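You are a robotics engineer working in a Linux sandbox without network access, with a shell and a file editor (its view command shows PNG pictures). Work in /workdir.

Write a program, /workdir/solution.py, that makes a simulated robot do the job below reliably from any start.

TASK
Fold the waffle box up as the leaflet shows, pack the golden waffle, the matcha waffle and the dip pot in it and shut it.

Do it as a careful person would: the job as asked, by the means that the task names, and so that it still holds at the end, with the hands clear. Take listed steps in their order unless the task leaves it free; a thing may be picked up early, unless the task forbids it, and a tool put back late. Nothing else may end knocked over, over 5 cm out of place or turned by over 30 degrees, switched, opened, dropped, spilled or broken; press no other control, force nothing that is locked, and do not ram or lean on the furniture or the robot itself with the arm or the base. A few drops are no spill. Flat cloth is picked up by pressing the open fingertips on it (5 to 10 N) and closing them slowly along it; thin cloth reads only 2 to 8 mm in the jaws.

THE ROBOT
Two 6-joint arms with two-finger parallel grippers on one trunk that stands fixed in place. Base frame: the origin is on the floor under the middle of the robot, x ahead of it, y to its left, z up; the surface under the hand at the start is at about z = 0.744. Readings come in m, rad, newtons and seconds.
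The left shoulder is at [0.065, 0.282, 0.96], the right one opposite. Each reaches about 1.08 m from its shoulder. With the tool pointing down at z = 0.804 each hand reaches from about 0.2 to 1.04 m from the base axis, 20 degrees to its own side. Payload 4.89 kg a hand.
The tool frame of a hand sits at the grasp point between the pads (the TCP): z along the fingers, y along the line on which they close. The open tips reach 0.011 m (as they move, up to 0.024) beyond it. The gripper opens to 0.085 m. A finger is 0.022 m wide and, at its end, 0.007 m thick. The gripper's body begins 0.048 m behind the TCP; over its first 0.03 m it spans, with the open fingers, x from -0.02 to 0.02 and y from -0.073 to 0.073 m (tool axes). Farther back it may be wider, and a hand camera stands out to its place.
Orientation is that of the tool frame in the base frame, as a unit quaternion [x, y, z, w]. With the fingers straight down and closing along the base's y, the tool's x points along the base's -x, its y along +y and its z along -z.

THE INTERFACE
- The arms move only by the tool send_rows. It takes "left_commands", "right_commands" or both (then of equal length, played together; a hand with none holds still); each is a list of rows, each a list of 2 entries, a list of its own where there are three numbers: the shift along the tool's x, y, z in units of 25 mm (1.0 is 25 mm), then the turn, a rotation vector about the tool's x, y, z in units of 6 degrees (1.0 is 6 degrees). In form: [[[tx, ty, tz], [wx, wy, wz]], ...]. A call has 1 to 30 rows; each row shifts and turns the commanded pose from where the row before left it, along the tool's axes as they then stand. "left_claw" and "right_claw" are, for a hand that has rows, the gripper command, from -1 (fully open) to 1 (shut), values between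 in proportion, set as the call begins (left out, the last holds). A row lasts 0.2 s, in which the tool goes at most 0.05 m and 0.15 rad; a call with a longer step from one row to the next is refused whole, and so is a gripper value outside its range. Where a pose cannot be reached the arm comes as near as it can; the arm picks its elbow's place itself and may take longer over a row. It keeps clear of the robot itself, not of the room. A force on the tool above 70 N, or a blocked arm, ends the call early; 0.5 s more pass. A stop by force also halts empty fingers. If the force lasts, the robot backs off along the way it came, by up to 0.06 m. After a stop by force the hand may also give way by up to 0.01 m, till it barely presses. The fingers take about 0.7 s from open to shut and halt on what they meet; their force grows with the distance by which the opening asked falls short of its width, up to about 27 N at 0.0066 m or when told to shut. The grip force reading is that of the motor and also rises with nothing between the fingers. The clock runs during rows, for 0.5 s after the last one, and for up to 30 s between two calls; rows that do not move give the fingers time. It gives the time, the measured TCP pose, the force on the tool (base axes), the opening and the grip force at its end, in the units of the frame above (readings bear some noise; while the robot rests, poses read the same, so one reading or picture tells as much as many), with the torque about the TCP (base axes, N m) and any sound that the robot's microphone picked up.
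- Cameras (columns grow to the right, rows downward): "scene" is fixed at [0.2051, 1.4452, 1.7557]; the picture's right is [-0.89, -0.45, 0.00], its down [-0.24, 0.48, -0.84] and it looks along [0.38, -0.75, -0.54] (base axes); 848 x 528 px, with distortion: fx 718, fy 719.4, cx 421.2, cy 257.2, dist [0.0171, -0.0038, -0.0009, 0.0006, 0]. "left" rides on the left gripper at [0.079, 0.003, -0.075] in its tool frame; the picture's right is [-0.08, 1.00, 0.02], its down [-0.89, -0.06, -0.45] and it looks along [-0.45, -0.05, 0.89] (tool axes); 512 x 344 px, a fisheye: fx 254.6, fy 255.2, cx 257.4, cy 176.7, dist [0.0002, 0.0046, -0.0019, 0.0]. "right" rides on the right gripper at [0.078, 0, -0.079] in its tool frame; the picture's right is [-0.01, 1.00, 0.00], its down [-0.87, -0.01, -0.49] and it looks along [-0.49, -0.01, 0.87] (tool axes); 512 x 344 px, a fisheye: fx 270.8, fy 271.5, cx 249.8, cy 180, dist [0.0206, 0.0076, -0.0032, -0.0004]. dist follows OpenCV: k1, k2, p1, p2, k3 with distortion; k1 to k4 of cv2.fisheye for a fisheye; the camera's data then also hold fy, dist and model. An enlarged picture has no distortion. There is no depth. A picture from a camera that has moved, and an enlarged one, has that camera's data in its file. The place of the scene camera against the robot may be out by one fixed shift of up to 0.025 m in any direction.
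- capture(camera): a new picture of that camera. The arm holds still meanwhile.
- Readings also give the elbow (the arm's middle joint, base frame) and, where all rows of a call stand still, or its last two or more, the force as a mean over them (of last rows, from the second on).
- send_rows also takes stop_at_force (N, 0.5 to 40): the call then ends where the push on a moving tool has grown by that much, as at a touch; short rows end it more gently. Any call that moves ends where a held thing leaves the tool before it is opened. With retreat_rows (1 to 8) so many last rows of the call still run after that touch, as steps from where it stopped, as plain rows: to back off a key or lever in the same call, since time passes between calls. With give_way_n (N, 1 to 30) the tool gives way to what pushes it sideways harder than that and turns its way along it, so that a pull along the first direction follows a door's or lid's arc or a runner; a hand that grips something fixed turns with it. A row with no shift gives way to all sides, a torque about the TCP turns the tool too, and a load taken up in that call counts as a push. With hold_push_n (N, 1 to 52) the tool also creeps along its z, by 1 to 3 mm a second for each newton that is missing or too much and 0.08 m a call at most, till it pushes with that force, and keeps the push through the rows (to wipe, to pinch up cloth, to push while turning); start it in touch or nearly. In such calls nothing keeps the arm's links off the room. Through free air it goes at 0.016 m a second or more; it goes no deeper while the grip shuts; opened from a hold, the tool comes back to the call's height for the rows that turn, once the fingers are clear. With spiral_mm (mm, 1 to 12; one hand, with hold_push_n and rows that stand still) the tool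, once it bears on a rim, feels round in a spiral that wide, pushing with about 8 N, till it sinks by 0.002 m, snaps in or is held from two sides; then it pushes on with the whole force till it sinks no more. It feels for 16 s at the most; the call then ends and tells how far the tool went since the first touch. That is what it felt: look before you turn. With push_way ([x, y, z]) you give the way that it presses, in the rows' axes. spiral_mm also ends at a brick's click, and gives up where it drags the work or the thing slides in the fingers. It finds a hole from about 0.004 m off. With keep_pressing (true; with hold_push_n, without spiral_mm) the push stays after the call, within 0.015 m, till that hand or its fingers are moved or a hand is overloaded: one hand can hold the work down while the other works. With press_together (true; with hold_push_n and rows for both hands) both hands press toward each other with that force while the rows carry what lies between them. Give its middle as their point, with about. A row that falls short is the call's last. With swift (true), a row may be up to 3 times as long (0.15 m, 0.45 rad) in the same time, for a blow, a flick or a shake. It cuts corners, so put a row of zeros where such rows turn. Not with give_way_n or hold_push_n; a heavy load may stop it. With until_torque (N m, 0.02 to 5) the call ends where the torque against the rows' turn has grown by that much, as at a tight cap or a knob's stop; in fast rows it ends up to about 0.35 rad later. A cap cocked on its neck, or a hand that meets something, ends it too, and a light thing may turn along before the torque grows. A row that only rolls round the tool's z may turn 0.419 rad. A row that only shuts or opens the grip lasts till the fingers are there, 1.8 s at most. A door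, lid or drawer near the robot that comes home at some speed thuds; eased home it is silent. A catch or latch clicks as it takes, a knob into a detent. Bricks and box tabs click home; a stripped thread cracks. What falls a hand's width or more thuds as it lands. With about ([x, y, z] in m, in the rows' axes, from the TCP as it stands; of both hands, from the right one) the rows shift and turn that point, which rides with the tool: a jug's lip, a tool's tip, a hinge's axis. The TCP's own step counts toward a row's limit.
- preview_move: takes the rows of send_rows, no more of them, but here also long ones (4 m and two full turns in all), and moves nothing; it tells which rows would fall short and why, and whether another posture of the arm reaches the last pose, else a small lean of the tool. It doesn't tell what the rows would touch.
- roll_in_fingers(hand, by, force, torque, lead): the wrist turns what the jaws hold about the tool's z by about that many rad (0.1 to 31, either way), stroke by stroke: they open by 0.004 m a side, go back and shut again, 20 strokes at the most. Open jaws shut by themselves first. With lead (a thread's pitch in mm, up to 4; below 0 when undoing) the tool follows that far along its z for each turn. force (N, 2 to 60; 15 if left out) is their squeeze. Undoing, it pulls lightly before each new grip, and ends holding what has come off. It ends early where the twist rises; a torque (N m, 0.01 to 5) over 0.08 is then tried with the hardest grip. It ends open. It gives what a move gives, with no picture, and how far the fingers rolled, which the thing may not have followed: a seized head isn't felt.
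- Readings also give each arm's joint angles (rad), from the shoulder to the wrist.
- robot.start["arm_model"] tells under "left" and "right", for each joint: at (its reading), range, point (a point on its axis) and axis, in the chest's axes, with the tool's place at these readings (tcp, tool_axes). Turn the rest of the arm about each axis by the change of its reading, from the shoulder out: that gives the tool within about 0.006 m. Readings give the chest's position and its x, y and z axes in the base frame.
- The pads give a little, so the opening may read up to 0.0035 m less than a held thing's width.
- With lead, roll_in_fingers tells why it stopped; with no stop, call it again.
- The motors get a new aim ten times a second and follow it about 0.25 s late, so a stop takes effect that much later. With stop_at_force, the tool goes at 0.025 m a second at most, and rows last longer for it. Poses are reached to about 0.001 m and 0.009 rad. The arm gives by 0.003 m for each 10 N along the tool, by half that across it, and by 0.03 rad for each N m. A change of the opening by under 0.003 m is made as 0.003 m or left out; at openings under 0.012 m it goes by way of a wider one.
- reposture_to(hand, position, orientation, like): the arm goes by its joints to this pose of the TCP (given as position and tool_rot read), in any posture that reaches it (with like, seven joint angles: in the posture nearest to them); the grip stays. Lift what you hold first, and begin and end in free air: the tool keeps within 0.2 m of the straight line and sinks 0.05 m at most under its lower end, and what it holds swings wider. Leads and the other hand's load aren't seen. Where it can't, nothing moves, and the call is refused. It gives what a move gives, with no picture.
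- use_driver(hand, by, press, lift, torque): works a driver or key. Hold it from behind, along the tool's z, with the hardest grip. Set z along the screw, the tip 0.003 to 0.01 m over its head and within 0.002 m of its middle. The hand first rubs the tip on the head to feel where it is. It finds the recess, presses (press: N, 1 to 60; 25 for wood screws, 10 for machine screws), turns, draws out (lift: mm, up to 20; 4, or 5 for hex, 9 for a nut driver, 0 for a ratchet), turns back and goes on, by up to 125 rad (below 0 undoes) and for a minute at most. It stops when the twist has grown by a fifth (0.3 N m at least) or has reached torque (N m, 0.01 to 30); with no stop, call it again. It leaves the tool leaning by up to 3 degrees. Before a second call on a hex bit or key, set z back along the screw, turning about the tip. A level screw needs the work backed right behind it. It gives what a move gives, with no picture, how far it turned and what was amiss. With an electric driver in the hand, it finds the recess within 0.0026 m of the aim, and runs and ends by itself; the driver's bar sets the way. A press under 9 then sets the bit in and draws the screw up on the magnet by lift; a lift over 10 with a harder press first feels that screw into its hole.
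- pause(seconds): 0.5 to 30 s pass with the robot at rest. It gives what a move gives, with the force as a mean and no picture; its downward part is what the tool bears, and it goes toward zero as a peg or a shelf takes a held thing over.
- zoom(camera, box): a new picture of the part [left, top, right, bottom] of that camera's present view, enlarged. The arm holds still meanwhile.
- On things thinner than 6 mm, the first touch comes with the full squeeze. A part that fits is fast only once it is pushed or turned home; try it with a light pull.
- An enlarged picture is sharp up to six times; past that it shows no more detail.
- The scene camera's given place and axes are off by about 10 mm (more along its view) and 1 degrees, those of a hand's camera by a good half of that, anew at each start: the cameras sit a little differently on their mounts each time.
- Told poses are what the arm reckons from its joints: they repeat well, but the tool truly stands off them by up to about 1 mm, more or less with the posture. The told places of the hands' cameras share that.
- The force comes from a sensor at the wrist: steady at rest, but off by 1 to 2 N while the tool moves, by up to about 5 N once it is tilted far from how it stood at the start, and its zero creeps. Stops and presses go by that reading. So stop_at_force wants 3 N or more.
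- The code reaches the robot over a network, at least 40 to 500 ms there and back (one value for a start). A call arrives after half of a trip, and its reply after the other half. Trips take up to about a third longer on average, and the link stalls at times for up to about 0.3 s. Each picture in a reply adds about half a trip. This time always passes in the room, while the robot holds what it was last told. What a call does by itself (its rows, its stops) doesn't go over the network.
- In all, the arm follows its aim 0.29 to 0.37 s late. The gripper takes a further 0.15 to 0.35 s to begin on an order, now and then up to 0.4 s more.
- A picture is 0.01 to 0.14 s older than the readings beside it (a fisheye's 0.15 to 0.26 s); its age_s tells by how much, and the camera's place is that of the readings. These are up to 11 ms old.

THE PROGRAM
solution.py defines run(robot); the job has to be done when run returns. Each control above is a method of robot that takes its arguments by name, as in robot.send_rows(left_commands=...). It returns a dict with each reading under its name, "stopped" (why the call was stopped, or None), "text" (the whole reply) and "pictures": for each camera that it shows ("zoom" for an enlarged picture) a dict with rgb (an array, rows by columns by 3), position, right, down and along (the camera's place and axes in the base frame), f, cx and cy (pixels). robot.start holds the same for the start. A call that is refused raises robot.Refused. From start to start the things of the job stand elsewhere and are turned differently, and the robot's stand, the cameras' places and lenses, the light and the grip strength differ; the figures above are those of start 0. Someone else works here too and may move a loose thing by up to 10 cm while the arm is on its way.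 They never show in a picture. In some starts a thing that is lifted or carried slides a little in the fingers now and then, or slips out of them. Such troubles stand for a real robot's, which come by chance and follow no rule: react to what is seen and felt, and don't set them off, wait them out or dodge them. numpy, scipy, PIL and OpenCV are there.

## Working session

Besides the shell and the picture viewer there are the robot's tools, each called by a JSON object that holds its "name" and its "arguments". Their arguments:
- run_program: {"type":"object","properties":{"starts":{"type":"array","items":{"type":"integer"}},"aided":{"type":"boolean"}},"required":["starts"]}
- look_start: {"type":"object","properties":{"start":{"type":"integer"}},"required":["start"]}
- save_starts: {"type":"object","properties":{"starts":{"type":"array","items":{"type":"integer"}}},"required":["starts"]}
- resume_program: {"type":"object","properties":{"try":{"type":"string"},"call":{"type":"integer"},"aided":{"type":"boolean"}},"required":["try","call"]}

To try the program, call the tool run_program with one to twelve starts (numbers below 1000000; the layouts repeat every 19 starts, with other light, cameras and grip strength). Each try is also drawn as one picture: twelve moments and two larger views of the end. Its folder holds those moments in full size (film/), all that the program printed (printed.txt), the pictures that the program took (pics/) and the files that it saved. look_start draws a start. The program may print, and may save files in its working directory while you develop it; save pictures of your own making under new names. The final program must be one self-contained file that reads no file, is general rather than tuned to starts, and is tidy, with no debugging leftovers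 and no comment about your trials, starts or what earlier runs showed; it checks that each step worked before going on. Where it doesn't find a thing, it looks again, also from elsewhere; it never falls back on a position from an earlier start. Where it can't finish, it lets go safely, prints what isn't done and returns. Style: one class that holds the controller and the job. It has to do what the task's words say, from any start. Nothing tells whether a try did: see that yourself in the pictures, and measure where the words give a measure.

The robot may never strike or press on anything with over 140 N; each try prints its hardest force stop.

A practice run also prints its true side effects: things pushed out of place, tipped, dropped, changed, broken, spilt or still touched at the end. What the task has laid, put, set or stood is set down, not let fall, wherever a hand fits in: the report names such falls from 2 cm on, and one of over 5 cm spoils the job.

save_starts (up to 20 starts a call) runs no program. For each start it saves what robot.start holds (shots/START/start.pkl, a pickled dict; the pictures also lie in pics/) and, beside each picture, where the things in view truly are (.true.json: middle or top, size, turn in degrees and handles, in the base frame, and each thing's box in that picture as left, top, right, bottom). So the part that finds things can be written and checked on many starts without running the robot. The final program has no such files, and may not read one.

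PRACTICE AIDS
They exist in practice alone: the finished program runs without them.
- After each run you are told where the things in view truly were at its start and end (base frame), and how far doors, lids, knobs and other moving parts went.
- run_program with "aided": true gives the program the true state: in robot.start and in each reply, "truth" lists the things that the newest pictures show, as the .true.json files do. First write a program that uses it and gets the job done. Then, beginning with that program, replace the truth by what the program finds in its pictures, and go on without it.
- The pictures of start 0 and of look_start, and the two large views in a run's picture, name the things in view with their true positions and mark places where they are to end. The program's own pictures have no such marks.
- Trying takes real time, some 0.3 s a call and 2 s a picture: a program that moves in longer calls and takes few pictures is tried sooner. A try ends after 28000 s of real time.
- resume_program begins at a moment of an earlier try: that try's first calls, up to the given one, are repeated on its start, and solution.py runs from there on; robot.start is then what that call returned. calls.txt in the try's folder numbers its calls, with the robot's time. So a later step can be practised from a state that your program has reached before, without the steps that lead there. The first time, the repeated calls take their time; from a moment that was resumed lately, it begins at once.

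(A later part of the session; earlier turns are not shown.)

```bash
cd /workdir && cat src/b_motion.py src/d_plan.py
```

```text
    # ------------------------------------------------------------------ moving

    def pose(self, hand):
        rotation = Rotation.from_quat(self.reply[hand + '_tool_rot']).as_matrix()
        return rigid(1000 * np.array(self.reply[hand + '_position']), rotation)

    def width(self, hand):
        return 1000 * self.reply[hand + '_gripper_width']

    def force(self, hand):
        """The force on the tool since it was last in free air, in the box's axes."""
        return (self.reply[hand + '_ft_force'] - self.tare[hand]) @ self.box[:3, :3]

    def spot(self, hand, spot=TIP):
        """Where a spot of the tool is, in the box frame."""
        return apply(inv(self.box) @ self.pose(hand), spot)

    def move(self, paths, step=40, grip=None, wait=1, **options):
        """Take the hands together through their lists of poses. Returns why they stopped, if so."""
        self.grip.update(grip or {})
        tracks = {hand: [self.aim[hand]] for hand in paths}
        for goals in zip(*paths.values()):
            legs = [inv(track[-1]) @ goal for track, goal in zip(tracks.values(), goals)]
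            legs = [(leg[:3, 3], Rotation.from_matrix(leg[:3, :3]).as_rotvec()) for leg in legs]
            count = 1 + int(max(max(norm(shift) / step, norm(spin) / 0.14) for shift, spin in legs))
            for track, (shift, spin) in zip(tracks.values(), legs):
                track += [track[-1] @ rigid(shift * t, Rotation.from_rotvec(spin * t).as_matrix())
                          for t in np.arange(1, count + 1) / count]
        for track in tracks.values():
            track += track[-1:] * wait
        for first in range(0, len(track) - 1, 30):
            call = dict(options)
            for hand in tracks:
                part = tracks[hand][first:first + 31]
                rows = [inv(a) @ b for a, b in zip(part, part[1:])]
                call[hand + '_commands'] = [
                    [np.round(row[:3, 3] / 25, 7).tolist(),
                     np.round(Rotation.from_matrix(row[:3, :3]).as_rotvec(degrees=True) / 6, 7).tolist()]
                    for row in rows]
                if first == 0 and hand in (grip or {}):
                    call[hand + '_claw'] = float(np.clip(1 - 2 * grip[hand] / OPEN, -1, 1))
            try:
                self.reply = self.robot.send_rows(**call)
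            except self.robot.Refused as refusal:
                return str(refusal)
            self.clicks += self.reply['text'].partition('heard:')[2].partition('\n')[0].count('click')
            self.heard_log()  #dbg
            stopped = self.reply['stopped'] or ('out of reach' if 'short by' in self.reply['text'] else None)
            for hand in tracks:
                self.aim[hand] = self.pose(hand) if stopped else tracks[hand][first:first + 31][-1]
            if stopped:
                self.keep_holding(paths)
                if 'left the tool' not in stopped:
                    return stopped
                done = first + np.argmin([norm(pose - self.aim[hand]) for pose in track[first:first + 31]])
                return self.move({hand: track[done:] for hand, track in tracks.items()}, step, grip, 0, **options)
        return None

    def keep_holding(self, moving):
        """A stop also ends the push of the hand that holds the box down; take that up again."""
        if self.holder and self.holder.hand not in moving:
            hand = self.holder.hand
            if self.force(hand)[2] < self.holder.hold.force / 2:
                goal, self.aim[hand] = self.aim[hand], self.pose(hand)
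                self.move({hand: [goal]}, step=4)

    def run_path(self, hand, path, width=None, **options):
        """Take one hand through poses in the box frame."""
        grip = None if width is None else {hand: width}
        stopped = self.move({hand: [self.box @ pose for pose in path]}, grip=grip, **options)
        if stopped:
            raise RuntimeError(f'the {hand} arm stopped: {stopped}')

    def nudge(self, hand, shift, **options):
        self.run_path(hand, [rigid(shift) @ inv(self.box) @ self.aim[hand]], **options)

    def set_grip(self, hand, width):
        self.move({hand: [self.aim[hand]]}, grip={hand: width}, wait=2 if abs(width - self.grip[hand]) < 30 else 4)

    def pause(self, seconds):
        self.reply = self.robot.pause(seconds=seconds)

    def leaflet_sheet(self):
        """The pose of the leaflet's middle, with x up the sheet and z out of its face."""
        return level(self.leaflet) @ rigid(0, turn(Y, -LEAFLET_SLOPE)) @ rigid(X * LEAFLET_LENGTH / 2)

    def room_blocks(self):
        """Table, leaflet, counter and its shelf; until these are found, all as low as the leaflet."""
        if self.leaflet is None:
            return [(rigid((1300, 0, self.place[2])), vec(1000, 3000, LEAFLET_LENGTH * sin(LEAFLET_SLOPE)))]
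        return [(rigid((0, 0, self.place[2] - 500)), vec(3000, 3000, 500)),
                (self.leaflet_sheet(), vec(LEAFLET_LENGTH, LEAFLET_WIDTH, 0) / 2 + 6),
                (level(self.corner) @ rigid((0, -500, 0)), vec(3000, 500, 370)),
                (level(self.corner) @ rigid((0, -500, 350)), vec(3000, 612, 28))]

    def card_blocks(self, **changes):
        poses = panel_poses(self.box, {**self.angles, **changes})
        return [(poses[name] @ rigid((panel.corners.min(0) + panel.corners.max(0)) / 2),
                 np.ptp(panel.corners, axis=0) / 2 + 1.5 * Z) for name, panel in PANELS.items()]

    def food_blocks(self):
        """The foods, but for the one that is being worked on."""
        return [(frame @ level(food.place) @ rigid(Z * food.size[2] / 2), food.size / 2)
                for frame, foods in ((np.eye(4), self.foods), (self.box, self.packed))
                for name, food in foods.items() if name != self.subject]

    def shape(self, hand):
        return arm_shape(hand, self.pose(hand), self.width(hand))

    @staticmethod
    def clearance(shape, blocks, other=None, skip=0):
        """Room to spare at each pose of an arm, not counting its first balls (skip)."""
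        gaps = (block_gaps(shape.centres[:, skip:], blocks) - shape.radii[skip:]).min(1)
        if other is not None:
            gaps = np.minimum(gaps, 0.6 * arm_gaps(shape, other))
        return np.minimum(gaps, shape.spare)

    def route(self, hand, goal, width):
        """Poses on a free way to the goal, with any food kept level, and the most by which they lack clearance."""
        start, end, rest = stances(hand, np.array([self.aim[hand], goal, self.rest_pose(hand)]))
        blocks = self.room_blocks() + self.card_blocks() + self.food_blocks()
        other = self.shape(OTHER[hand])
        random, spread = np.random.default_rng(self.retries), vec(60, 60, 40, 0.25, 0.25, 0, 30)

        def raised(stance, height):
            return np.r_[stance[:2], max(stance[2], self.place[2] + height), stance[3:]]

        def ways():
            for height in (0, 120, 180, 250, 320):
                yield start, raised(start, height), raised(end, height), end
                for aside, share in product((0, 50, 100, 150) if self.carried else (), (0.75, 0.5, 0.25)):
                    via = start + share * (end - start) + np.r_[turn(Z, self.corner[3]) @ X * aside, 0, 0, 0, 0]
                    yield start, raised(via, height), raised(end, height), end
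            for _ in range(100):
                via = random.normal(random.dirichlet((1, 1, 1)) @ np.array([start, end, rest]), spread)
                heights = random.uniform(60, 280, 3)
                yield start, raised(start, heights[0]), raised(via, heights[1]), raised(end, heights[2]), end
            for _ in range(200):
                k = random.integers(1, len(best.way) - 1)
                yield *best.way[:k], raised(random.normal(best.way[k], spread / 3), 60), *best.way[k + 1:]

        best = None
        for way in ways():
            rows = [start]
            for a, b in zip(way, way[1:]):
                steps = norm(b[:3] - a[:3]) / 38, norm(b[3:6] - a[3:6]) / 0.12, abs(b[6] - a[6]) / 7
                if max(steps) > 0:
                    rows += [*np.linspace(a, b, int(max(steps)) + 2)[1:], b]
            poses, load = stance_poses(hand, np.array(rows)), []
            if self.carried:
                held, half = self.carried.pose, np.ptp(self.carried.size[:2]) / 2
                load = [(*apply(held, vec((-half, 0, 12), (half, 0, 12))), 30, 3)]
                poses[:, :3, :3] = [turn(Z, yaw) @ held[:3, :3].T for yaw in heading((poses @ held)[:, :3, 0])]
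            gaps = self.clearance(arm_shape(hand, poses, width, load), blocks, other)
            count = np.arange(len(gaps))
            wanted = np.minimum(15, np.minimum(gaps[0] + 2 * count, gaps[-1] + 2 * count[::-1]))
            lack = norm(np.maximum(wanted - gaps, 0), 8)
            if self.carried and apply(inv(level(self.corner)), poses[:, :3, 3])[:, 0].min() < 25:
                lack += 5
            if best is None or lack < best.lack:
                best = SimpleNamespace(way=way, poses=poses, lack=lack)
            if lack < 2:
                break
        return best.poses, best.lack

    def travel(self, hand, goal, width=None):
        """Go through free air to a pose in the base frame."""
        width = self.grip[hand] if width is None else width
        if width < self.grip[hand]:
            self.set_grip(hand, width)
        poses, lack = self.route(hand, goal, width)
        self.note('travel', hand, len(poses), 'lack %.1f' % lack) if lack > 2 else 0  #dbg
        if lack > 11:
            raise RuntimeError(f'the {hand} arm has no free way')
        stopped = self.move({hand: poses}, grip={hand: width}, wait=2)
        if stopped:
            raise RuntimeError(f'the {hand} arm stopped: {stopped}')
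        miss = self.pose(hand) - goal
        if norm(miss[:3, 3]) > 1.5 or norm(miss[:3, :3]) > 0.018:
            self.note('resync', hand, miss[:3, 3], '%.3f' % norm(miss[:3, :3]))  #dbg
            self.aim[hand] = self.pose(hand)
            self.move({hand: [goal]}, wait=2)
        self.tare[hand] = np.array(self.reply[hand + '_ft_force'])

    def rest_pose(self, hand):
        """A pose near the arm's base, swung as far from the box as the room allows."""
        base = ARM_BASE * MIRROR[hand]
        poses = []
        for swing in range(50 if hand == 'left' or self.corner is not None else 0, -30, -10):
            rotation = turn(Z, heading(self.place[:3] - base) - swing * MIRROR[hand][1])
            poses.append(rigid(base + rotation @ vec(420, 0, REST_HEIGHT - base[2]), rotation @ DOWN))
        gaps = self.clearance(arm_shape(hand, poses, OPEN), self.room_blocks())
        return poses[np.argmax(np.minimum(gaps, 60))]

    def park(self, hand):
        goal = self.rest_pose(hand)
        if norm(self.aim[hand][:3, 3] - goal[:3, 3]) > 30:
            self.travel(hand, goal)


    # ------------------------------------------------------------------ sharing out the work

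    @staticmethod
    def strokes(name, rows, width, rolls=(90, -90), shifts=(0,), hands=HANDS, leans=(0, -12, 12, -25, 25)):
        """The ways in which a hand can make a stroke across this panel's crease."""
        crease = level(np.r_[PANELS[name].hinge[:2], 0, heading(PANELS[name].out)])
        ways = [SimpleNamespace(hand=hand, frame=crease @ rigid(shift * Y), width=width, cost=abs(lean) / 3,
                                grip=turn(X, lean) @ turn(Z, roll) @ DOWN)
                for hand, roll, lean, shift in product(hands, rolls, leans, shifts)]
        for way in ways:
            way.poses = stroke(way, rows, width)
        return ways

    def room_for(self, shape, card, skip):
        """Room at each pose of an arm whose first balls (skip) may touch the card; 25 is plenty."""
        table, *room = self.room_blocks()
        gaps = [self.clearance(shape, room), 2 * self.clearance(shape, self.food_blocks()),
                3 * self.clearance(shape, [table], skip=6), 3 * self.clearance(shape, card, skip=skip)]
        return np.minimum(np.min(gaps, 0), 25)

    def rank(self, ways, card):
        """The ways, the best first. A way may have partners, one of which the other hand is to take."""
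        for way in ways:
            way.shape = arm_shape(way.hand, self.box @ np.array(way.poses), way.width)
            way.room = self.room_for(way.shape, card, 12).min()
            if hasattr(way, 'partners'):
                way.partner = self.rank(way.partners, card)[0]
                way.room = min(way.room, way.partner.room, 2 * arm_gaps(way.shape, way.partner.shape).min())
        return sorted(ways, key=lambda way: way.cost - way.room)

    def held_angles(self, hold):
        """The angles that change when the box is held down so: held by its lid, the tray tips up."""
        tipped = max(self.angles['floor'], self.angles['back wall'] + self.angles['lid'] - 3)
        return {'floor': tipped, 'back wall': -3, 'lid': 0} if hold is ON_LID else {}

    def pair(self, ways, hold, folded, least):
        """The best way together with a pose in which the other hand holds the box, and their score."""
        held = self.held_angles(hold)
        stages = [self.card_blocks(**held, **dict(zip(folded, angles)))
                  for angles in np.linspace([self.angles[name] for name in folded], list(folded.values()), 6)]
        still = [blocks[0] for blocks in zip(*stages) if (blocks[0][0] == blocks[-1][0]).all()]
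        swept = [block for blocks in zip(*stages) if (blocks[0][0] != blocks[-1][0]).any() for block in blocks]
        ways = self.rank(ways, still)
        best = SimpleNamespace(score=least, room=-np.inf)
        for hand in OTHER[ways[0].hand], ways[0].hand:
            own = [way for way in ways if way.hand != hand and way.room - way.cost + 5 > best.score]
            if not own:
                continue
            poses = np.array([inv(self.box) @ self.pose(hand)] + [rigid(spot) @ pose for spot in hold.spots for pose in HOLDS])
            tips = poses[:, :3, 3] + TIP[2] * poses[:, :3, 2]
            shape = arm_shape(hand, self.box @ poses, 0)
            room = self.room_for(shape, still + swept, 6)
            costs = norm(tips - hold.spots.mean(0), axis=1) / 30 + 4 * (1 + poses[:, 2, 2])
            costs += self.retries * np.random.default_rng(self.retries).random(len(poses)) * 9
            costs[0] = -5 if self.holder and self.holder.hand == hand and self.holder.hold is hold else np.inf
            for way in own:
                off_line = abs(apply(inv(way.frame), tips)[:, 1]) / 4 if hold is ON_LID else 0
                total = costs + way.cost + off_line
                hopeful = np.flatnonzero(np.minimum(room, way.room) - total > best.score)
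                if len(hopeful):
                    gaps = arm_gaps(SimpleNamespace(centres=shape.centres[hopeful], radii=shape.radii), way.shape)
                    gaps = np.minimum(np.minimum(gaps, room[hopeful]), way.room)
                    scores = gaps - total[hopeful] - 2 * np.maximum(10 - gaps, 0)
                    k = scores.argmax()
                    if scores[k] > best.score:
                        best = SimpleNamespace(score=scores[k], room=gaps[k], way=way,
                                               hold=poses[hopeful[k]] if hopeful[k] else None)
                        best.why = way.room, room[hopeful[k]], hopeful[k]  #dbg
        return best

    def team_up(self, ways, hold, **folded):
        """Choose a way, and hold the box down with the other hand, clear of it and of the folded card."""
        plan = self.make_room(lambda least: self.pair(ways, hold, folded, least))
        self.note('team %s room %.0f cost %.0f hold %d' % (plan.way.hand, plan.room, plan.way.cost, plan.hold is not None), *(['(%.0f %.0f %d)' % plan.why] if plan.room < 15 else []))  #dbg
        hand = plan.way.hand
        if plan.hold is None:
            self.bear_down(OTHER[hand], hold.force)
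        else:
            self.let_go()
            self.park(hand)
            self.hold_down(OTHER[hand], plan.hold, hold)
            self.find_held_box(hand)
        return plan.way

    def find_held_box(self, hand):
        before = self.box
        self.inspect(hand)
        if abs(apply(self.box - before, PANELS['floor'].corners)).max() > 20:
            self.let_go()
            raise RuntimeError('the box has moved')

    def hold_down(self, hand, pose, hold):
        """Come down on card that the shut fingers touch in this pose, and push on it."""
        offset = vec(0, -35, 125) if hold is ON_LID else 65 * Z
        self.travel(hand, self.box @ rigid(offset) @ pose, 0)
        self.holder = SimpleNamespace(hand=hand, hold=hold, free={name: self.angles[name] for name in BACK[:2]})
        self.angles.update(self.held_angles(hold))
        self.run_path(hand, [rigid(6 * unit(offset)) @ pose], stop_at_force=7)
        outward = unit((self.aim[hand][:3, 3] - ARM_BASE * MIRROR[hand]) * (1, 1, 0)) @ self.box[:3, :3]
        self.run_path(hand, [pose, rigid(-(1.5 + hold.force / 4) * (Z + 0.18 * outward)) @ pose], step=4)
        self.bear_down(hand, hold.force)

    def bear_down(self, hand, force):
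        """Bring a hand's push to this force, straight down."""
        for _ in range(4):
            excess = self.force(hand) - force * Z
            if norm(excess) > 3 and excess[2] > -0.8 * force:
                self.nudge(hand, excess / 3.1)
        self.log('press', hand)  #dbg
        if self.force(hand)[2] < force / 2:
            raise RuntimeError(f'the {hand} hand finds nothing to press on')

    def lift_off(self, hand, height=80):
        """Ease a hand's push and raise it, as far as the room allows."""
        self.move({hand: [rigid(self.pose(hand)[:3, 3] + 3 * Z, self.aim[hand][:3, :3])]}, step=8, wait=0)
        poses = np.array([rigid(up * Z) @ self.aim[hand] for up in np.linspace(0, height, 9)])
        gaps = self.clearance(arm_shape(hand, poses, self.width(hand)), self.room_blocks()[1:])
        self.move({hand: poses[np.cumprod(gaps >= min(gaps[0], 0)) > 0][-1:]})

    def let_go(self):
        """Take away the hand that holds the box, and leave the tray standing flat."""
        if self.holder:
            hand = self.holder.hand
            self.park(OTHER[hand])
            if self.holder.hold is ON_LID:
                self.angles.update(self.holder.free)
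            self.holder = None
            self.lift_off(hand)
        if self.angles['floor'] > 4:
            self.lower_tray()

    def lower_tray(self):
        """A tray that was tipped up may stay so, balanced by the lid; push its floor down."""
        rows = [(-30, 150, 12), (-50, 52 * np.tan(np.radians(self.angles['floor'])), 12)]
        way = self.rank(self.strokes('back wall', rows, 0, rolls=(0, 180)), self.card_blocks())[0]
        self.note('tray %s room %.0f cost %.0f' % (way.hand, way.room, way.cost), self.box_error())  #dbg
        self.park(OTHER[way.hand])
        self.enter(way, rows[0])
        self.move({way.hand: [self.box @ pose for pose in stroke(way, [rows[1], (-52, 8, 12)])]}, stop_at_force=8)
        self.log('tray', way.hand)  #dbg
        self.angles['floor'] = 0
        self.sweep(way, rows[:1])
        self.inspect(way.hand)

    def awkwardness(self, place):
        """Grows as a place of the box lies far from an arm, askew to the table or near the counter."""
        reach = max(norm(apply(level(place), 60 * Y) - ARM_BASE * MIRROR[hand]) for hand in HANDS)
        along = apply(inv(level(self.corner)) @ level(place), 65 * Y)[1]
        return reach / 15 + abs(wrap(place[3] - self.corner[3], 180)) / 10 + max(0, 720 - along) / 25

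    def other_places(self):
        """Places along the table's edge that the box can be slid to, the handiest first."""
        outline = vec(*product((-0.5, 0, 0.5), (-0.5, 0.5), (0, 1)))
        things = [apply(level(food.place), outline * food.size) for food in self.foods.values()]
        things = np.concatenate(things + [apply(level(self.leaflet), np.linspace(-Y, Y, 12) * LEAFLET_WIDTH / 2)])
        card = self.card_blocks()

        def gap(place):
            return block_gaps(apply(self.box @ inv(level(place)), things), card).min()

        borne, margins = np.r_[PANELS['floor'].corners, [200 * Y]], vec(18, 18, 18, 18, 45)
        places, least = [], min(12, gap(self.place) - 2)
        for along, skew in product(range(300, 1000, 40), (-24, -12, 0, 12, 24)):
            yaw = skew + 90 - 90 * self.far
            middle = apply(level(self.corner), vec((margins - borne @ turn(Z, yaw)[0]).max(), along, 0))
            place = np.r_[middle[:2], self.place[2], self.place[3] + wrap(self.corner[3] + yaw - self.place[3])]
            if gap(place) > 35 and min(map(gap, np.linspace(self.place, place, 9))) > least:
                places.append(place)
        return sorted(places, key=self.awkwardness)

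    def make_room(self, planner):
        """The planner's best plan. If it is cramped here and less so elsewhere, slide the box there first."""
        present, goal = planner(-40).score, None
        handles = [name for name in (self.near + ' side', OTHER[self.near] + ' side') if self.angles[name] > 70]
        if handles:
            here, holder, best = self.place, self.holder, present - self.awkwardness(self.place) + 7
            self.holder = None
            for self.place in self.other_places():
                least = max(best + self.awkwardness(self.place), min(present, 18), -40)
                score = planner(least).score if least < 24 else least
                if score > least:
                    best, goal = score - self.awkwardness(self.place), self.place
            self.place, self.holder = here, holder
        if goal is not None:
            self.note('move by', goal - self.place, 'from %.0f' % present)  #dbg
            self.slide_box(handles[0], goal)
        plan = planner(-40)
        if plan.room < 0:
            raise RuntimeError('the hands have no room for it')
        return plan

    def slide_box(self, side, goal):
        """Pinch a standing side and slide the box to another place."""
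        self.let_go()
        start = self.place.copy()
        moves = [inv(self.box) @ level(place) for place in np.linspace(start, goal, 8)]
        ways = self.strokes(side, [(1, 85, 0), (1, 34 if self.packed else 28, 0)], 0, shifts=(0, -30, 30))
        for way in ways:
            way.poses += [move @ way.poses[1] for move in moves]
        way = self.rank(ways, [])[0]
        self.note('slide %s room %.0f cost %.0f' % (way.hand, way.room, way.cost))  #dbg
        if way.room < 0:
            raise RuntimeError('no hand can slide the box')
        self.park(OTHER[way.hand])
        self.find_held_box(way.hand)
        self.travel(way.hand, self.box @ way.poses[0], 40)
        self.run_path(way.hand, [way.poses[1]], stop_at_force=5)
        self.set_grip(way.hand, 0)
        self.run_path(way.hand, way.poses[2:], step=12)
        self.place += goal - start
        self.set_grip(way.hand, 40)
        self.nudge(way.hand, 60 * Z)
        self.find_held_box(way.hand)
```

```bash
cd /workdir && cat src/e_fold.py src/g_run.py; cat seg.sh last.sh
```

```text
    # ------------------------------------------------------------------ folding

    def sweep(self, way, rows, width=0, **options):
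        self.run_path(way.hand, stroke(way, rows, width), **options)
        self.trace(way, width)  #dbg

    def enter(self, way, row, width=0):
        """Come to the first row of a stroke through free air."""
        self.travel(way.hand, self.box @ stroke(way, [row], width)[0], width)

    def reached(self, way, width=0):
        """(distance outside the crease, height) of the working spot."""
        return apply(inv(way.frame), self.spot(way.hand, working_spot(way, width)))[::2]

    def load(self, way):
        """(outward, upward) force on the working hand."""
        return (self.force(way.hand) @ way.frame[:3, :3])[::2]

    def feel_edge(self, way, distance, force):
        """Press the outer pad on the table and against the card's edge, this far outside the crease.

        Trues up the way by what is felt, and returns how far the hand aims into the card.
        """
        out, up = distance + 7, -2.5
        self.enter(way, (out, 70, 6), way.width)
        self.sweep(way, [(out, 8, 6)], way.width, stop_at_force=6)
        for _ in range(3):
            self.sweep(way, [(out, up, 6)], way.width, step=3)
            if self.load(way)[1] > 2:
                break
            up -= 2
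        way.frame = way.frame @ rigid((np.clip(self.reached(way, way.width)[1] + 0.6, -2, 2)) * Z)
        up = -1.6 if self.load(way)[1] > 2 else -3
        self.sweep(way, [(out - 2, up, 6), (distance - 2.5, up, 6)], way.width, step=3)
        out = distance - 2.5
        for _ in range(3):
            if self.load(way)[0] < 0.85 * force:
                out -= min(4, (force - self.load(way)[0]) / 2.4)
                self.sweep(way, [(out, up, 6)], way.width, step=3)
        felt = self.reached(way, way.width)[0]
        if self.load(way)[0] < 0.6 * force:
            raise RuntimeError("the pad doesn't feel the card's edge")
        way.frame = way.frame @ rigid((felt - distance) * X)
        return felt - out

    def lifts(self, name):
        """The ways to lift a flat panel by its far edge and fold it over."""
        panel = PANELS[name]
        outs, alongs = ((panel.corners - panel.hinge) @ turn(Z, heading(panel.out))).T[:2]
        depth, ends = outs.max(), alongs[outs > outs.max() - 1]
        rows = [(depth + 7, 70, 6), (depth + 7, 0, 6), lifting(depth, 60), lifting(depth, 120), (-20, 22, 0)]
        ways = self.strokes(name, rows, 45, shifts=ends.mean() + np.ptp(ends) * vec(0, -0.27, 0.27))
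        for way in ways:
            way.depth = depth
        return ways

    def fold_up(self, name, hold, top=None, seconds=0):
        """Lift a flat panel by its edge and fold it over; press it on to the top angle to set the crease."""
        def creasing(angle):
            return *chain((depth - 10 - 7 * cos(angle), angle), (1.5, angle - 90), (7, 0), (1.3, -90)), 0

        def pressed_to():
            out, up = self.reached(way)
            return heading(vec(out - 7, up - 0.2)) + 2

        way = self.team_up(self.lifts(name), hold, **{name: top or 120})
        depth, preload = way.depth, 8
        if self.angles[name] < 12:
            preload = self.feel_edge(way, depth, (15 if hold is ON_FLOOR else 12) + 4 * self.retries) + 1.5
            self.sweep(way, [lifting(depth, angle, preload) for angle in range(4, 53, 12)]
                       + [lifting(depth, 35, 2), lifting(depth, 20, -2), (depth + 7, 8, 6)], 45)
        elif self.angles[name] < 50:
            self.enter(way, (depth + 7, 70, 6), 45)
        if self.angles[name] < 50:
            self.sweep(way, [(depth + 5, 0, 6), lifting(depth, 0, 0)], 45, step=15)
            self.sweep(way, [lifting(depth, angle, preload) for angle in range(0, 121, 10)], 45, wait=2)
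            self.sweep(way, [*((*chain((depth - 8, angle)), 6) for angle in range(105, 44, -15)), (depth, 75, 6)], 45)
            self.angles[name] = 62
        if top:
            self.enter(way, (depth + 12, 75, 0))
            self.sweep(way, [(depth + 12, 20, 0), *map(creasing, np.linspace(60, top, 9))], wait=2)
            aim = top
            for _ in range(4):
                if pressed_to() < top - 1.5:
                    aim += min(top - pressed_to(), 5)
                    self.sweep(way, [creasing(aim)])
            for share in (0.15, 0.25, 0.6):
                self.pause(share * seconds)
                self.note('pressed to %.1f' % pressed_to())  #dbg
                if pressed_to() > top + 0.7:
                    aim += top - pressed_to()
                    self.sweep(way, [creasing(aim)], wait=0)
            self.sweep(way, [*map(creasing, np.linspace(top, 80, 6)), (25, 85, 0)])
            self.angles[name] = 88
        self.check(way.hand, name, 75 if top else 45)

    def fold_ear(self, name):
        """Swing an ear of a standing side round into the box, far enough for it to stay, and right the side."""
        sx, sy = np.sign(PANELS[name].hinge[:2])
        arms = {hand: apply(inv(self.box), ARM_BASE * MIRROR[hand]) for hand in HANDS}

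        def pushing(way, angle, gap=0, height=15):
            along, normal = vec(-sx * sin(angle), sy * cos(angle), 0), vec(sx * cos(angle), sy * sin(angle), 0)
            rotation = (turn(np.cross(Z, arms[way.hand]), np.interp(angle, (0, 120), (way.lean, way.late_lean)))
                        @ turn(np.cross(Z, normal), 15) @ turn(Z, way.roll) @ DOWN)
            return fingertip(vec(sx * 91.5, sy * 73.3, height) + 45 * along + (1.5 + gap) * normal, normal, rotation)

        ways = [SimpleNamespace(hand=hand, roll=roll, lean=lean, late_lean=late_lean, width=0,
                                cost=lean / 5 + late_lean / 3 + abs(cos(roll)))
                for hand, roll, (lean, late_lean) in product(HANDS, range(0, 360, 45),
                                                             ((0, 0), (15, 0), (0, 12), (15, 12), (25, 12), (8, 24)))]
        for way in ways:
            way.poses = [pushing(way, -30, 12, 85), pushing(way, -30, 12), *(pushing(way, a) for a in (20, 60, 105, 148))]
        way = self.team_up(ways, ON_FLOOR, **{name: 148})
        self.travel(way.hand, self.box @ way.poses[0], 0)
        self.run_path(way.hand, [way.poses[1]], stop_at_force=6)
        self.run_path(way.hand, [pushing(way, angle) for angle in range(-30, 91, 15)], stop_at_force=15)
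        self.log('ear 90', way.hand)  #dbg
        self.run_path(way.hand, [pushing(way, angle) for angle in np.linspace(100, 148, 5)])
        self.pause(6)
        self.log('ear top', way.hand)  #dbg
        beside = [rigid(-55 * sy * Y) @ pushing(way, 0, gap, height) for gap, height in ((18, 42), (-2.5, 42), (18, 85))]
        self.run_path(way.hand, [*(pushing(way, angle) for angle in range(130, -31, -20)), beside[0]])
        self.log('ear off', way.hand)  #dbg
        self.run_path(way.hand, [beside[1]], step=4, wait=4)
        self.log('side', way.hand)  #dbg
        self.run_path(way.hand, [beside[0]], step=2, wait=0)
        self.run_path(way.hand, [beside[2]])
        self.angles[name] = 85
        self.check(way.hand, name, 55)

    def break_wall(self, names, bends, rest):
        """Scoop up the far edge of a wall and the two panels on it, and bend them through these angles."""
        lengths = [abs(PANELS[name].corners[2, 1] - PANELS[name].hinge[1]) for name in names]
        edge = sum(lengths)
        under = [(edge - inward, up, tilt) for inward, up, tilt in (
            (3.7, 4.6, 14), (4.7, 10.6, 24), (6.7, 17.6, 36), (9.7, 23.6, 48), (15.7, 27.6, 55), (27.7, 30.6, 55))]
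        arc = scooping(lengths - 21 * Z, bends)
        away = [(edge + 11, arc[0][1], 40), (edge + 11, arc[0][1] + 60, 30)]
        ways = self.strokes(names[0], [(edge + 7, 70, 6), (edge + 7, 0, 6), *under[2::2], *arc[::-4], *away], 45)
        way = self.team_up(ways, ON_FLOOR, **dict(zip(names, bends[-1])))
        self.feel_edge(way, edge, 11 + 3 * self.retries)
        self.angles.update(zip(names, rest))
        self.sweep(way, under, 45)
        self.sweep(way, arc, 45, step=20)
        self.sweep(way, arc[::-1] + away, 45, step=20)
        self.check(way.hand, names[0], 20)

    def roll_front(self, names):
        """Stand the front wall up, roll it over the ears and push its tabs into their slots."""
        over = [(130, 110, 30), (130, 40, 35), (96.5, 36, 50)]
        for wall, bend, tilt in ((33, 18, 50), (50, 24, 42), (62, 32, 34), (70, 42, 26), (76, 57, 18), (81, 75, 10),
                                 (84, 92, 4)):
            over.append((*chain((53.1, wall), (6.7, wall + 0.45 * bend), (45, wall + bend), (1.5, wall + bend - 90),
                                (11, -tilt)), tilt))
        standing = self.angles['front wall'] > 78
        if standing:
            over = [(-36, 110, 4), (-36, 70, 4)]
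        down = [(-36, 57, 4), (-40, 45, 4), (-41, 33, 2), (-39, 22, 0), (-35, 14, -4), (-29, 14, -4)]
        ways = self.strokes('front wall', over[::2] + down[2::2] + [(-10, 8, -4)], 0, rolls=(0, 180))
        way = self.team_up(ways, ON_FLOOR, **dict(zip(names, (88, 50, 60))))
        self.bear_down(OTHER[way.hand], 40)
        self.enter(way, over[0])
        self.angles.update(zip(names, (48, 50, 35)))
        self.sweep(way, over[1:], step=20)
        self.sweep(way, down, step=5)
        # The tabs rub on the floor: push them over it with a lift, then ease off and draw them down.
        aim, across = down[-1][0], 0
        for force in (14, 19, 22, *np.arange(24, 40, 0.7)):
            aim += np.clip((force + self.load(way)[0]) / 2.2, 0, 7)
            self.sweep(way, [(aim, min(self.reached(way)[1] + 2.5, 23), -4)], step=1.2, wait=2)
            out = self.reached(way)[0]
            across += out > -19
            if self.clicks > 1 or out > -2 or (force < 20 and self.load(way)[0] > -3.5 and not standing):
                break
            if across > 2:
                self.sweep(way, [(out + 4.5, 17, -4), (out + 4.5, 7, -4), (out + 2, 13, -4)], step=2, wait=3)
                aim, across = out + 2, 0
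                if self.clicks > 1:
                    break
        self.sweep(way, [(-32, 20, -4), (-32, 90, 0)], step=10)
        if self.clicks:
            self.angles.update(zip(names, (89.5, 81, 98)))
        self.check(way.hand, 'front wall', 78)
        self.angles.update(zip(names, (89.5, 81, 98)))

    # ------------------------------------------------------------------ the job

    def back_off(self):
        """Take both hands away from the work, the one that holds the box last."""
        for hand in HANDS:
            if not self.holder or hand != self.holder.hand:
                with suppress(RuntimeError):
                    if self.spot(hand)[2] < 110:
                        self.lift_off(hand)
                with suppress(RuntimeError):
                    self.park(hand)
        self.let_go()

    def attempt(self, step, subject, *arguments):
        """Do a step; if it goes wrong, back off, see how things stand and try again."""
        self.subject = subject
        for self.retries in range(4):
            self.note('STEP', step.__name__, subject)  #dbg
            try:
                if self.retries:
                    self.back_off()
                    self.park('right')
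                    self.inspect('left', *(name for name in np.ravel(subject) if name in PANELS))
                return step(subject, *arguments)
            except RuntimeError as error:
                self.note('TROUBLE', error)  #dbg
                trouble = error
        raise trouble

    def steps(self):
        """The leaflet's folds in its order, then the packing and the lid."""
        near, far = self.near, OTHER[self.near]
        sides = sorted((near + ' side', far + ' side'),
                       key=lambda name: -min(15, self.pair(self.lifts(name), ON_FLOOR, {name: 151}, -40).score))
        return [*((self.fold_up, name, ON_FLOOR, 151, 12) for name in sides),
                *((self.fold_ear, f'{side} {end} ear') for end in ('back', 'front') for side in (far, near)),
                (self.break_wall, FRONT, [(15, 7, 15), (72, 12, 15)], (33, 3, 8)),
                (self.roll_front, FRONT),
                (self.break_wall, BACK, [(15, 5, 12), (66, 5, 15), (90, 25, 15)], (30, 5, 12)),
                *((self.fold_up, side + ' wing', ON_LID, 161, 6) for side in (near, far)),
                (self.fold_up, 'flap', ON_LID),
                *((step, name) for name in FOODS[:2] for step in (self.pack, self.push_aside)),
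                (self.pack, FOODS[2]),
                (self.raise_lid, BACK),
                (self.shut, BACK)]

    def run(self):
        """Do the job and leave the hands clear; tell what isn't done, if anything."""
        undone = None
        try:
            self.survey()
            undone = self.steps()
            while undone:
                self.attempt(*undone[0])
                del undone[0]
        except RuntimeError as error:
            words = [f"{step.__name__.replace('_', ' ')} ({', '.join(np.ravel(subject))})" for step, subject, *_ in undone or ()]
            print(f"Gave up because {error}. Not done: {'; '.join(words) or 'the whole job'}.")
        with suppress(RuntimeError):
            self.back_off()


def run(robot):
    WaffleBoxJob(robot).run()
#!/bin/bash
# usage: seg.sh run t0 t1
awk -v a=$2 -v b=$3 '$1>=a && $1<=b' /workdir/runs/$1/log.txt | grep -v '^[0-9]* view ' | sed 's/  */ /g; s/\[ /[/g; s/ \]/]/g' | cut -c1-200
#!/bin/bash
# usage: last.sh [grep-pattern] [run prefix]
cd /workdir; n=${2:-$(ls runs | sort -V | tail -1 | cut -d_ -f1)_}
for d in $(ls -d runs/${n}* | sort -V); do echo "== $d"; grep -v '^[0-9]* view ' $d/log.txt | grep -E "${1:-.}" | sed 's/  */ /g; s/\[ /[/g; s/ \]/]/g' | cut -c1-220; done
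```

```bash
cd /workdir && ./seg.sh 067_start101 0 345; cat src/dbg.py | head -80
```

```text
0 spot_blank (np.float32(0.554179), array([770., 10., 744., 357.]))
25 fit_box share 0.92 n 1364 [777.2 12.2 732.3 357.8] true-est [-0.2 -0.2 -0.8] yaw 0.2 t0 
25 room [596.6 -682.3 732.3 -3.] [954. -27. 732.3 -6.8]
65 fit_box share 0.88 n 2571 [776.9 12.3 731.8 357.7] true-est [0.1 -0.3 -0.3] yaw 0.3 t0 
65 room [596.7 -675.2 731.8 -3.] [954.8 -26.9 731.8 -6.8]
84 fit_box share 0.85 n 3618 [776.9 12.4 731.7 357.8] true-est [0.1 -0.4 -0.2] yaw 0.2 t0 
114 fit_box share 0.82 n 4384 [776.9 12.3 731.8 357.8] true-est [0.1 -0.3 -0.3] yaw 0.2 t0 
114 foods g: true-est [3.2 -1.7 0.2] yaw 0 t0 [102 48 22] d: true-est [1.7 0.8 0.2] yaw -85 t0 [51 51 26] m: true-est [2.2 4.1 0.2] yaw -0 t0 [102 48 22]
114 STEP fold_up left side
114 team left room 25 cost 0 hold 1
146 press r at [19.9 8.6 7.5] err [5. 1.6 26.3] F [-1.1 1.1 47.9] w0.0 true-est [0.1 -0.3 -0.3] yaw 0.2 t0
153 box 0.91 0.91 0.91 true-est [-0.5 0.3 -0.3] yaw 0.3 t0 
168 sw l [58.5 9.] F [0.5 -0.6] H [-1.1 1. 47.7] [-0.5 0.3 -0.3] yaw 0.3 t0
169 sw l [59. -1.8] F [0.5 0.2] H [-1.3 0.8 47.9] [-0.5 0.3 -0.3] yaw 0.3 t0
170 sw l [58.7 -2.4] F [0.2 2.6] H [-1.2 0.9 47.8] [-0.5 0.3 -0.3] yaw 0.3 t0
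172 sw l [55.2 -0.4] F [17.7 4.4] H [-0.2 0.9 46.8] [-0.5 0.3 -0.3] yaw 0.3 t0
174 sw l [58.6 8.8] F [0.2 0.] H [-1.2 0.4 47.9] [-0.5 0.3 -0.3] yaw 0.3 t0
176 sw l [52.3 -0.2] F [2.6 1.1] H [-1. 0.7 47.7] [-0.5 0.3 -0.3] yaw 0.3 t0
180 sw l [-20. 37.5] F [0.8 -0.5] H [-1.1 0.5 47.6] [-0.5 0.3 -0.3] yaw 0.3 t0
182 sw l [52.3 75.7] F [0.3 -0.9] H [-1. 0.3 47.8] [-0.5 0.3 -0.3] yaw 0.3 t0
189 sw l [-34.3 25.5] F [-0.2 0.6] H [-1.3 0.2 47.8] [-0.5 0.3 -0.3] yaw 0.3 t0
192 pressed to 150.8
195 pressed to 150.8
203 pressed to 150.8
205 sw l [24.9 85.7] F [-0. -0.1] H [-1. 0.6 47.7] [-0.5 0.3 -0.3] yaw 0.3 t0
215 box 0.87 0.87 0.87 true-est [-0.5 0.2 -0.3] yaw 0.2 t0 LS 0/0
220 box 0.78 0.78 0.78 true-est [-0.8 0.2 -0.3] yaw 0.2 t0 LS 1/0
220 CHECK left side 
220 TROUBLE the left side is not folded
220 STEP fold_up left side
241 box 0.94 0.93 0.94 true-est [-1.4 -0.9 -0.3] yaw 0.5 t0 LS 3/0
241 team right room 25 cost 0 hold 1
263 press l at [-4. 28.3 9.1] err [5.6 1.7 24.2] F [-1. -0.4 48.8] w0.0 true-est [-1.4 -0.9 -0.3] yaw 0.5 t0
274 box 0.81 0.81 0.81 true-est [-0.7 -1.3 -0.3] yaw 0.2 t0 
285 sw r [59. 8.8] F [-0.3 0.1] H [-1.1 -0.2 48.9] [-0.7 -1.3 -0.3] yaw 0.2 t0
286 sw r [59. -2.1] F [0.1 0.4] H [-1.3 -0.8 49.2] [-0.7 -1.3 -0.3] yaw 0.2 t0
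287 sw r [58.6 -2.5] F [0.9 3.9] H [-1.1 -0.2 48.6] [-0.7 -1.3 -0.3] yaw 0.2 t0
289 sw r [55.6 -0.7] F [16. 3.9] H [-0.5 -0.6 47.9] [-0.7 -1.3 -0.3] yaw 0.2 t0
290 sw r [55.5 -0.7] F [19.2 4.4] H [-0.2 -0.5 48.] [-0.7 -1.3 -0.3] yaw 0.2 t0
293 sw r [59.2 8.3] F [-0.6 0.2] H [-1.2 -0.1 49.3] [-0.7 -1.3 -0.3] yaw 0.2 t0
294 sw r [52.3 -0.3] F [1.7 -0.6] H [-1.1 -0.2 48.9] [-0.7 -1.3 -0.3] yaw 0.2 t0
298 sw r [-19.3 37.7] F [-0.1 -0.3] H [-1.3 -0.6 49.] [-0.7 -1.3 -0.3] yaw 0.2 t0
300 sw r [52.7 75.2] F [-0.8 -0.6] H [-1.3 -0.6 49.3] [-0.7 -1.3 -0.3] yaw 0.2 t0
308 sw r [-34.1 25.1] F [0.8 -0.1] H [-1.2 -0.4 49.1] [-0.7 -1.3 -0.3] yaw 0.2 t0
310 pressed to 150.7
314 pressed to 150.7
321 pressed to 150.7
324 sw r [25.5 85.5] F [0.6 -0.6] H [-1.1 -0.6 49.1] [-0.7 -1.3 -0.3] yaw 0.2 t0
329 box 0.96 0.97 0.96 true-est [-0.7 -1.3 -0.3] yaw 0.2 t0 LS 1/0
342 box 0.93 0.94 0.93 true-est [-0.7 -1.3 -0.3] yaw 0.2 t0 LS 0/0
342 CHECK left side 
342 TROUBLE the left side is not folded
342 STEP fold_up left side


import pickle, time, traceback
np.set_printoptions(suppress=True, linewidth=200, precision=1)
_f = open("log.txt", "w"); VERBOSE = True
def _note(s, *a): print('%.0f' % s.reply.get('time_s', 0), *a, file=_f, flush=True)
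def _heard(s):
    ex = [l for l in s.reply['text'].split('\n') if l and not l.startswith(('left_', 'right_', 'chest', 'time_s', 'stops so')) and 'joints allow' not in l]
    if ex: s.note('>>', [e[:150] for e in ex])
def _truth(s, name, r=None):
    for t in (r or s.reply).get('truth', []):
        if t['name'] == name: return t
def _box_error(s):
    t = s.truth('waffle box')
    if not t: return ''
    return 'true-est %s yaw %.1f t%g' % (apply(inv(s.box), np.array(t['centre']) * 1e3) - 1.5 * Z, wrap(t['yaw'] - s.place[3]), t['tilt'])
def _true_angles(s):
    return ' '.join(''.join(w[0] for w in t['name'].split()[2:]).upper() + '=%g' % t['now'] for t in sorted(s.reply.get('truth', []), key=lambda t: t['name']) if 'now' in t and abs(t['now'] - s.last.get(t['name'], 0)) > .7 and not s.last.update({t['name']: t['now']}))
def _log(s, tag, h, spot=TIP):
    s.note(tag, h[0], 'at', s.spot(h, spot), 'err', (s.pose(h) - s.aim[h])[:3, 3] @ s.box[:3, :3], 'F', s.force(h), 'w%.1f' % s.width(h), s.true_angles(), s.box_error())
def _keep(s, view):
    s.kept = getattr(s, 'kept', 0) + 1
    state = {k: v for k, v in s.__dict__.items() if k not in ('robot', 'reply', 'lens', 'mask')}
    v = dict(view.__dict__); v.pop('rgb'); v['lens'] = dict(v['lens'])
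    pickle.dump((v, state, s.reply.get('truth')), open('view%03d.pkl' % s.kept, 'wb'))
    s.note('view', s.kept, view.camera)
for _k, _v in dict(note=_note, heard_log=_heard, truth=_truth, box_error=_box_error, true_angles=_true_angles, log=_log, keep=_keep, last={}).items():
    setattr(WaffleBoxJob, _k, _v)

def run(robot):
    s = WaffleBoxJob(robot)
    if 'STATE_' in globals():
        import base64, zlib
        s.__dict__.update(pickle.loads(zlib.decompress(base64.b64decode(STATE_)))); s.angles = {**dict.fromkeys(PANELS, 0), **s.angles}; s.retries = 0; s.pause(0.5)
        if s.holder: s.holder.hold = next((h for h in (ON_LID, ON_WALL) if hasattr(s.holder, 'hold') and np.array_equal(h.spots, s.holder.hold.spots)), ON_FLOOR)
    try: trial(s)
    except Exception as e: s.note('EXC', repr(e), [(f.name, f.lineno) for f in traceback.extract_tb(e.__traceback__)[2:]])
ROOMS_=[[[749.0, 220.0, 744.0, -37.0], [636.7, -574.4, 744.0, 2.0], [995.9, 163.4, 744.0, -13.8]], [[839.0, 11.0, 741.0, 169.0], [593.5, -650.4, 741.0, 1.0], [1024.9, -15.9, 741.0, -9.1]], [[812.0, 155.0, 748.0, 7.0], [997.9, -439.7, 748.0, 33.0], [1068.1, 319.8, 748.0, 34.5]], [[778.0, -195.0, 748.0, -24.0], [519.5, -725.8, 748.0, -7.5], [1050.3, -45.6, 748.0, -21.8]], [[775.0, 21.0, 741.0, -175.0], [596.0, -668.6, 741.0, 0.5], [1006.0, -180.5, 741.0, 4.2]], [[829.0, 152.0, 734.0, 31.0], [714.0, -547.0, 734.0, 11.5], [1058.5, 101.3, 734.0, 14.9]], [[777.0, 12.0, 732.0, -2.0], [604.2, -712.2, 732.0, -2.5], [962.9, -20.4, 732.0, -5.5]], [[702.0, 353.0, 733.0, 53.0], [904.6, -147.4, 733.0, 39.5], [858.1, 542.9, 733.0, 41.0]], [[786.0, 224.0, 745.0, 158.0], [650.0, -580.0, 745.0, 1.5], [1000.0, 150.0, 745.0, 1.0]], [[703.0, 255.0, 741.0, 20.0], [930.0, -350.0, 741.0, 29.0], [994.9, 341.5, 741.0, 44.0]], [[805.0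, 22.0, 732.0, 149.0], [451.6, -680.2, 732.0, -12.5], [960.5, -159.5, 732.0, -21.1]], [[760.0, 197.0, 733.0, 12.0], [703.2, -558.7, 733.0, 11.0], [1038.8, 46.6, 733.0, -4.8]], [[779.0, -97.0, 738.0, 157.0], [456.4, -810.0, 738.0, -11.5], [1008.6, -226.4, 738.0, -12.6]], [[849.0, -61.0, 749.0, 157.0], [518.9, -774.1, 749.0, -11.0], [1025.0, -254.6, 749.0, -27.5]], [[752.0, 183.0, 742.0, 29.0], [689.8, -560.8, 742.0, 6.5], [1120.5, 126.0, 742.0, 8.4]], [[809.0, 232.0, 735.0, 155.0], [763.0, -507.8, 735.0, 10.5], [1144.9, 171.8, 735.0, 10.9]], [[756.0, -2.0, 745.0, -1.0], [677.1, -598.1, 745.0, 7.0], [1012.1, 15.0, 745.0, 3.2]], [[827.0, 318.0, 739.0, 36.0], [787.3, -422.5, 739.0, 15.0], [1042.5, 231.4, 739.0, 21.0]], [[754.0, 427.0, 742.0, 77.0], [898.5, -88.9, 742.0, 42.5], [880.6, 605.7, 742.0, 35.8]]]
def true_foods(s,r=None):
    for n in FOODS:
        t=s.truth(n,r)
        if t: s.foods[n]=SimpleNamespace(name=n,place=vec(t['centre'][0]*1e3,t['centre'][1]*1e3,t['foot_top_z'][0]*1e3,t['yaw']),size=np.array(t['size'])*1e3)
def true_place(s):
    t=s.truth('waffle box'); s.place=np.r_[np.array(t['centre'])*1e3-1.5*Z,t['yaw']]; s.place[:3]=apply(s.box,.8*Y)
def cheat(s):
    for h in HANDS: s.view(h,s.robot.start['pictures'][h])
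    true_place(s); true_foods(s)
    _,s.corner,s.leaflet=map(np.array,min(ROOMS_,key=lambda r:norm(r[0][:2]-s.place[:2])+abs(wrap(r[0][3]-s.place[3]))))
    s.corner[2]=s.leaflet[2]=s.place[2]
def _trace(s, way, w):
    s.note(' sw', way.hand[0], s.reached(way, w), 'F', s.load(way), s.true_angles(), *(['H', s.force(s.holder.hand), s.box_error()[8:]] if VERBOSE and s.holder else []))
def truth_angles(s, r=None):
    out = {}
    for t in (r or s.reply).get('truth', []):
        if 'now' in t: out[t['name'][11:].replace('lid wing', 'wing').replace('lid flap', 'flap')] = t['now']
    return out
def _angle_error(s, names):
    a = truth_angles(s)
    return ' '.join('%s %.0f/%s' % (''.join(w[0] for w in n.split()).upper(), s.angles[n], '%.0f' % a[n] if n in a else '?') for n in names)
WaffleBoxJob.angle_error = _angle_error
def _food_error(s, name, pose):
    t = s.truth(name)
    if not t: return name[0] + ':?'
    return '%s: true-est %s yaw %.0f t%g %s' % (name[0], apply(inv(pose), np.r_[t['centre'][:2], t['foot_top_z'][0]] * 1e3), wrap(t['yaw'] - heading(pose[:, 0]), 180), t['tilt'], np.int32(np.array(t['size']) * 1e3 + .5))
WaffleBoxJob.food_error = _food_error
WaffleBoxJob.trace = _trace
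def why(s, ways, n=2):
    table, *room = s.room_blocks(); out = []
    for h in HANDS:
      for w in [w for w in s.rank(ways, s.card_blocks()) if w.hand == h][:n]:
        g = lambda b, k: (block_gaps(w.shape.centres[:, k:], b) - w.shape.radii[k:])
        f = lambda a, k=0: '%.0f@%s' % (a.min(), ','.join(str(i + (k if j else 0)) for j, i in enumerate(np.unravel_index(a.argmin(), a.shape))))
        out.append('%s c%.0f: sp %s leaf %s ctr %s tab %s card %s' % (w.hand[0], w.cost, f(w.shape.spare), f(g(room[:1], 0)), f(g(room[1:], 0)), f(g([table], 6), 6), f(g(s.card_blocks(), 12), 12)))
    return '\n    ' + '\n    '.join(out) + '\n'
```

```bash
cd /workdir && ls runs/067_start101 runs/067_start101/film | head -50
```

```text
runs/067_start101:
calls.txt
film
film.png
log.txt
pics
printed.txt
solution.py
view001.pkl
view002.pkl
view003.pkl
view004.pkl
view005.pkl
view006.pkl
view007.pkl
view008.pkl
view009.pkl
view010.pkl
view011.pkl
view012.pkl
view013.pkl
view014.pkl
view015.pkl
view016.pkl
view017.pkl
view018.pkl
view019.pkl
view020.pkl
view021.pkl
view022.pkl
view023.pkl
view024.pkl
view025.pkl
view026.pkl
view027.pkl
view028.pkl
view029.pkl

runs/067_start101/film:
00_0s.png
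01_34s.png
02_62s.png
03_84s.png
04_115s.png
05_153s.png
06_192s.png
07_241s.png
08_303s.png
09_363s.png
10_448s.png
```

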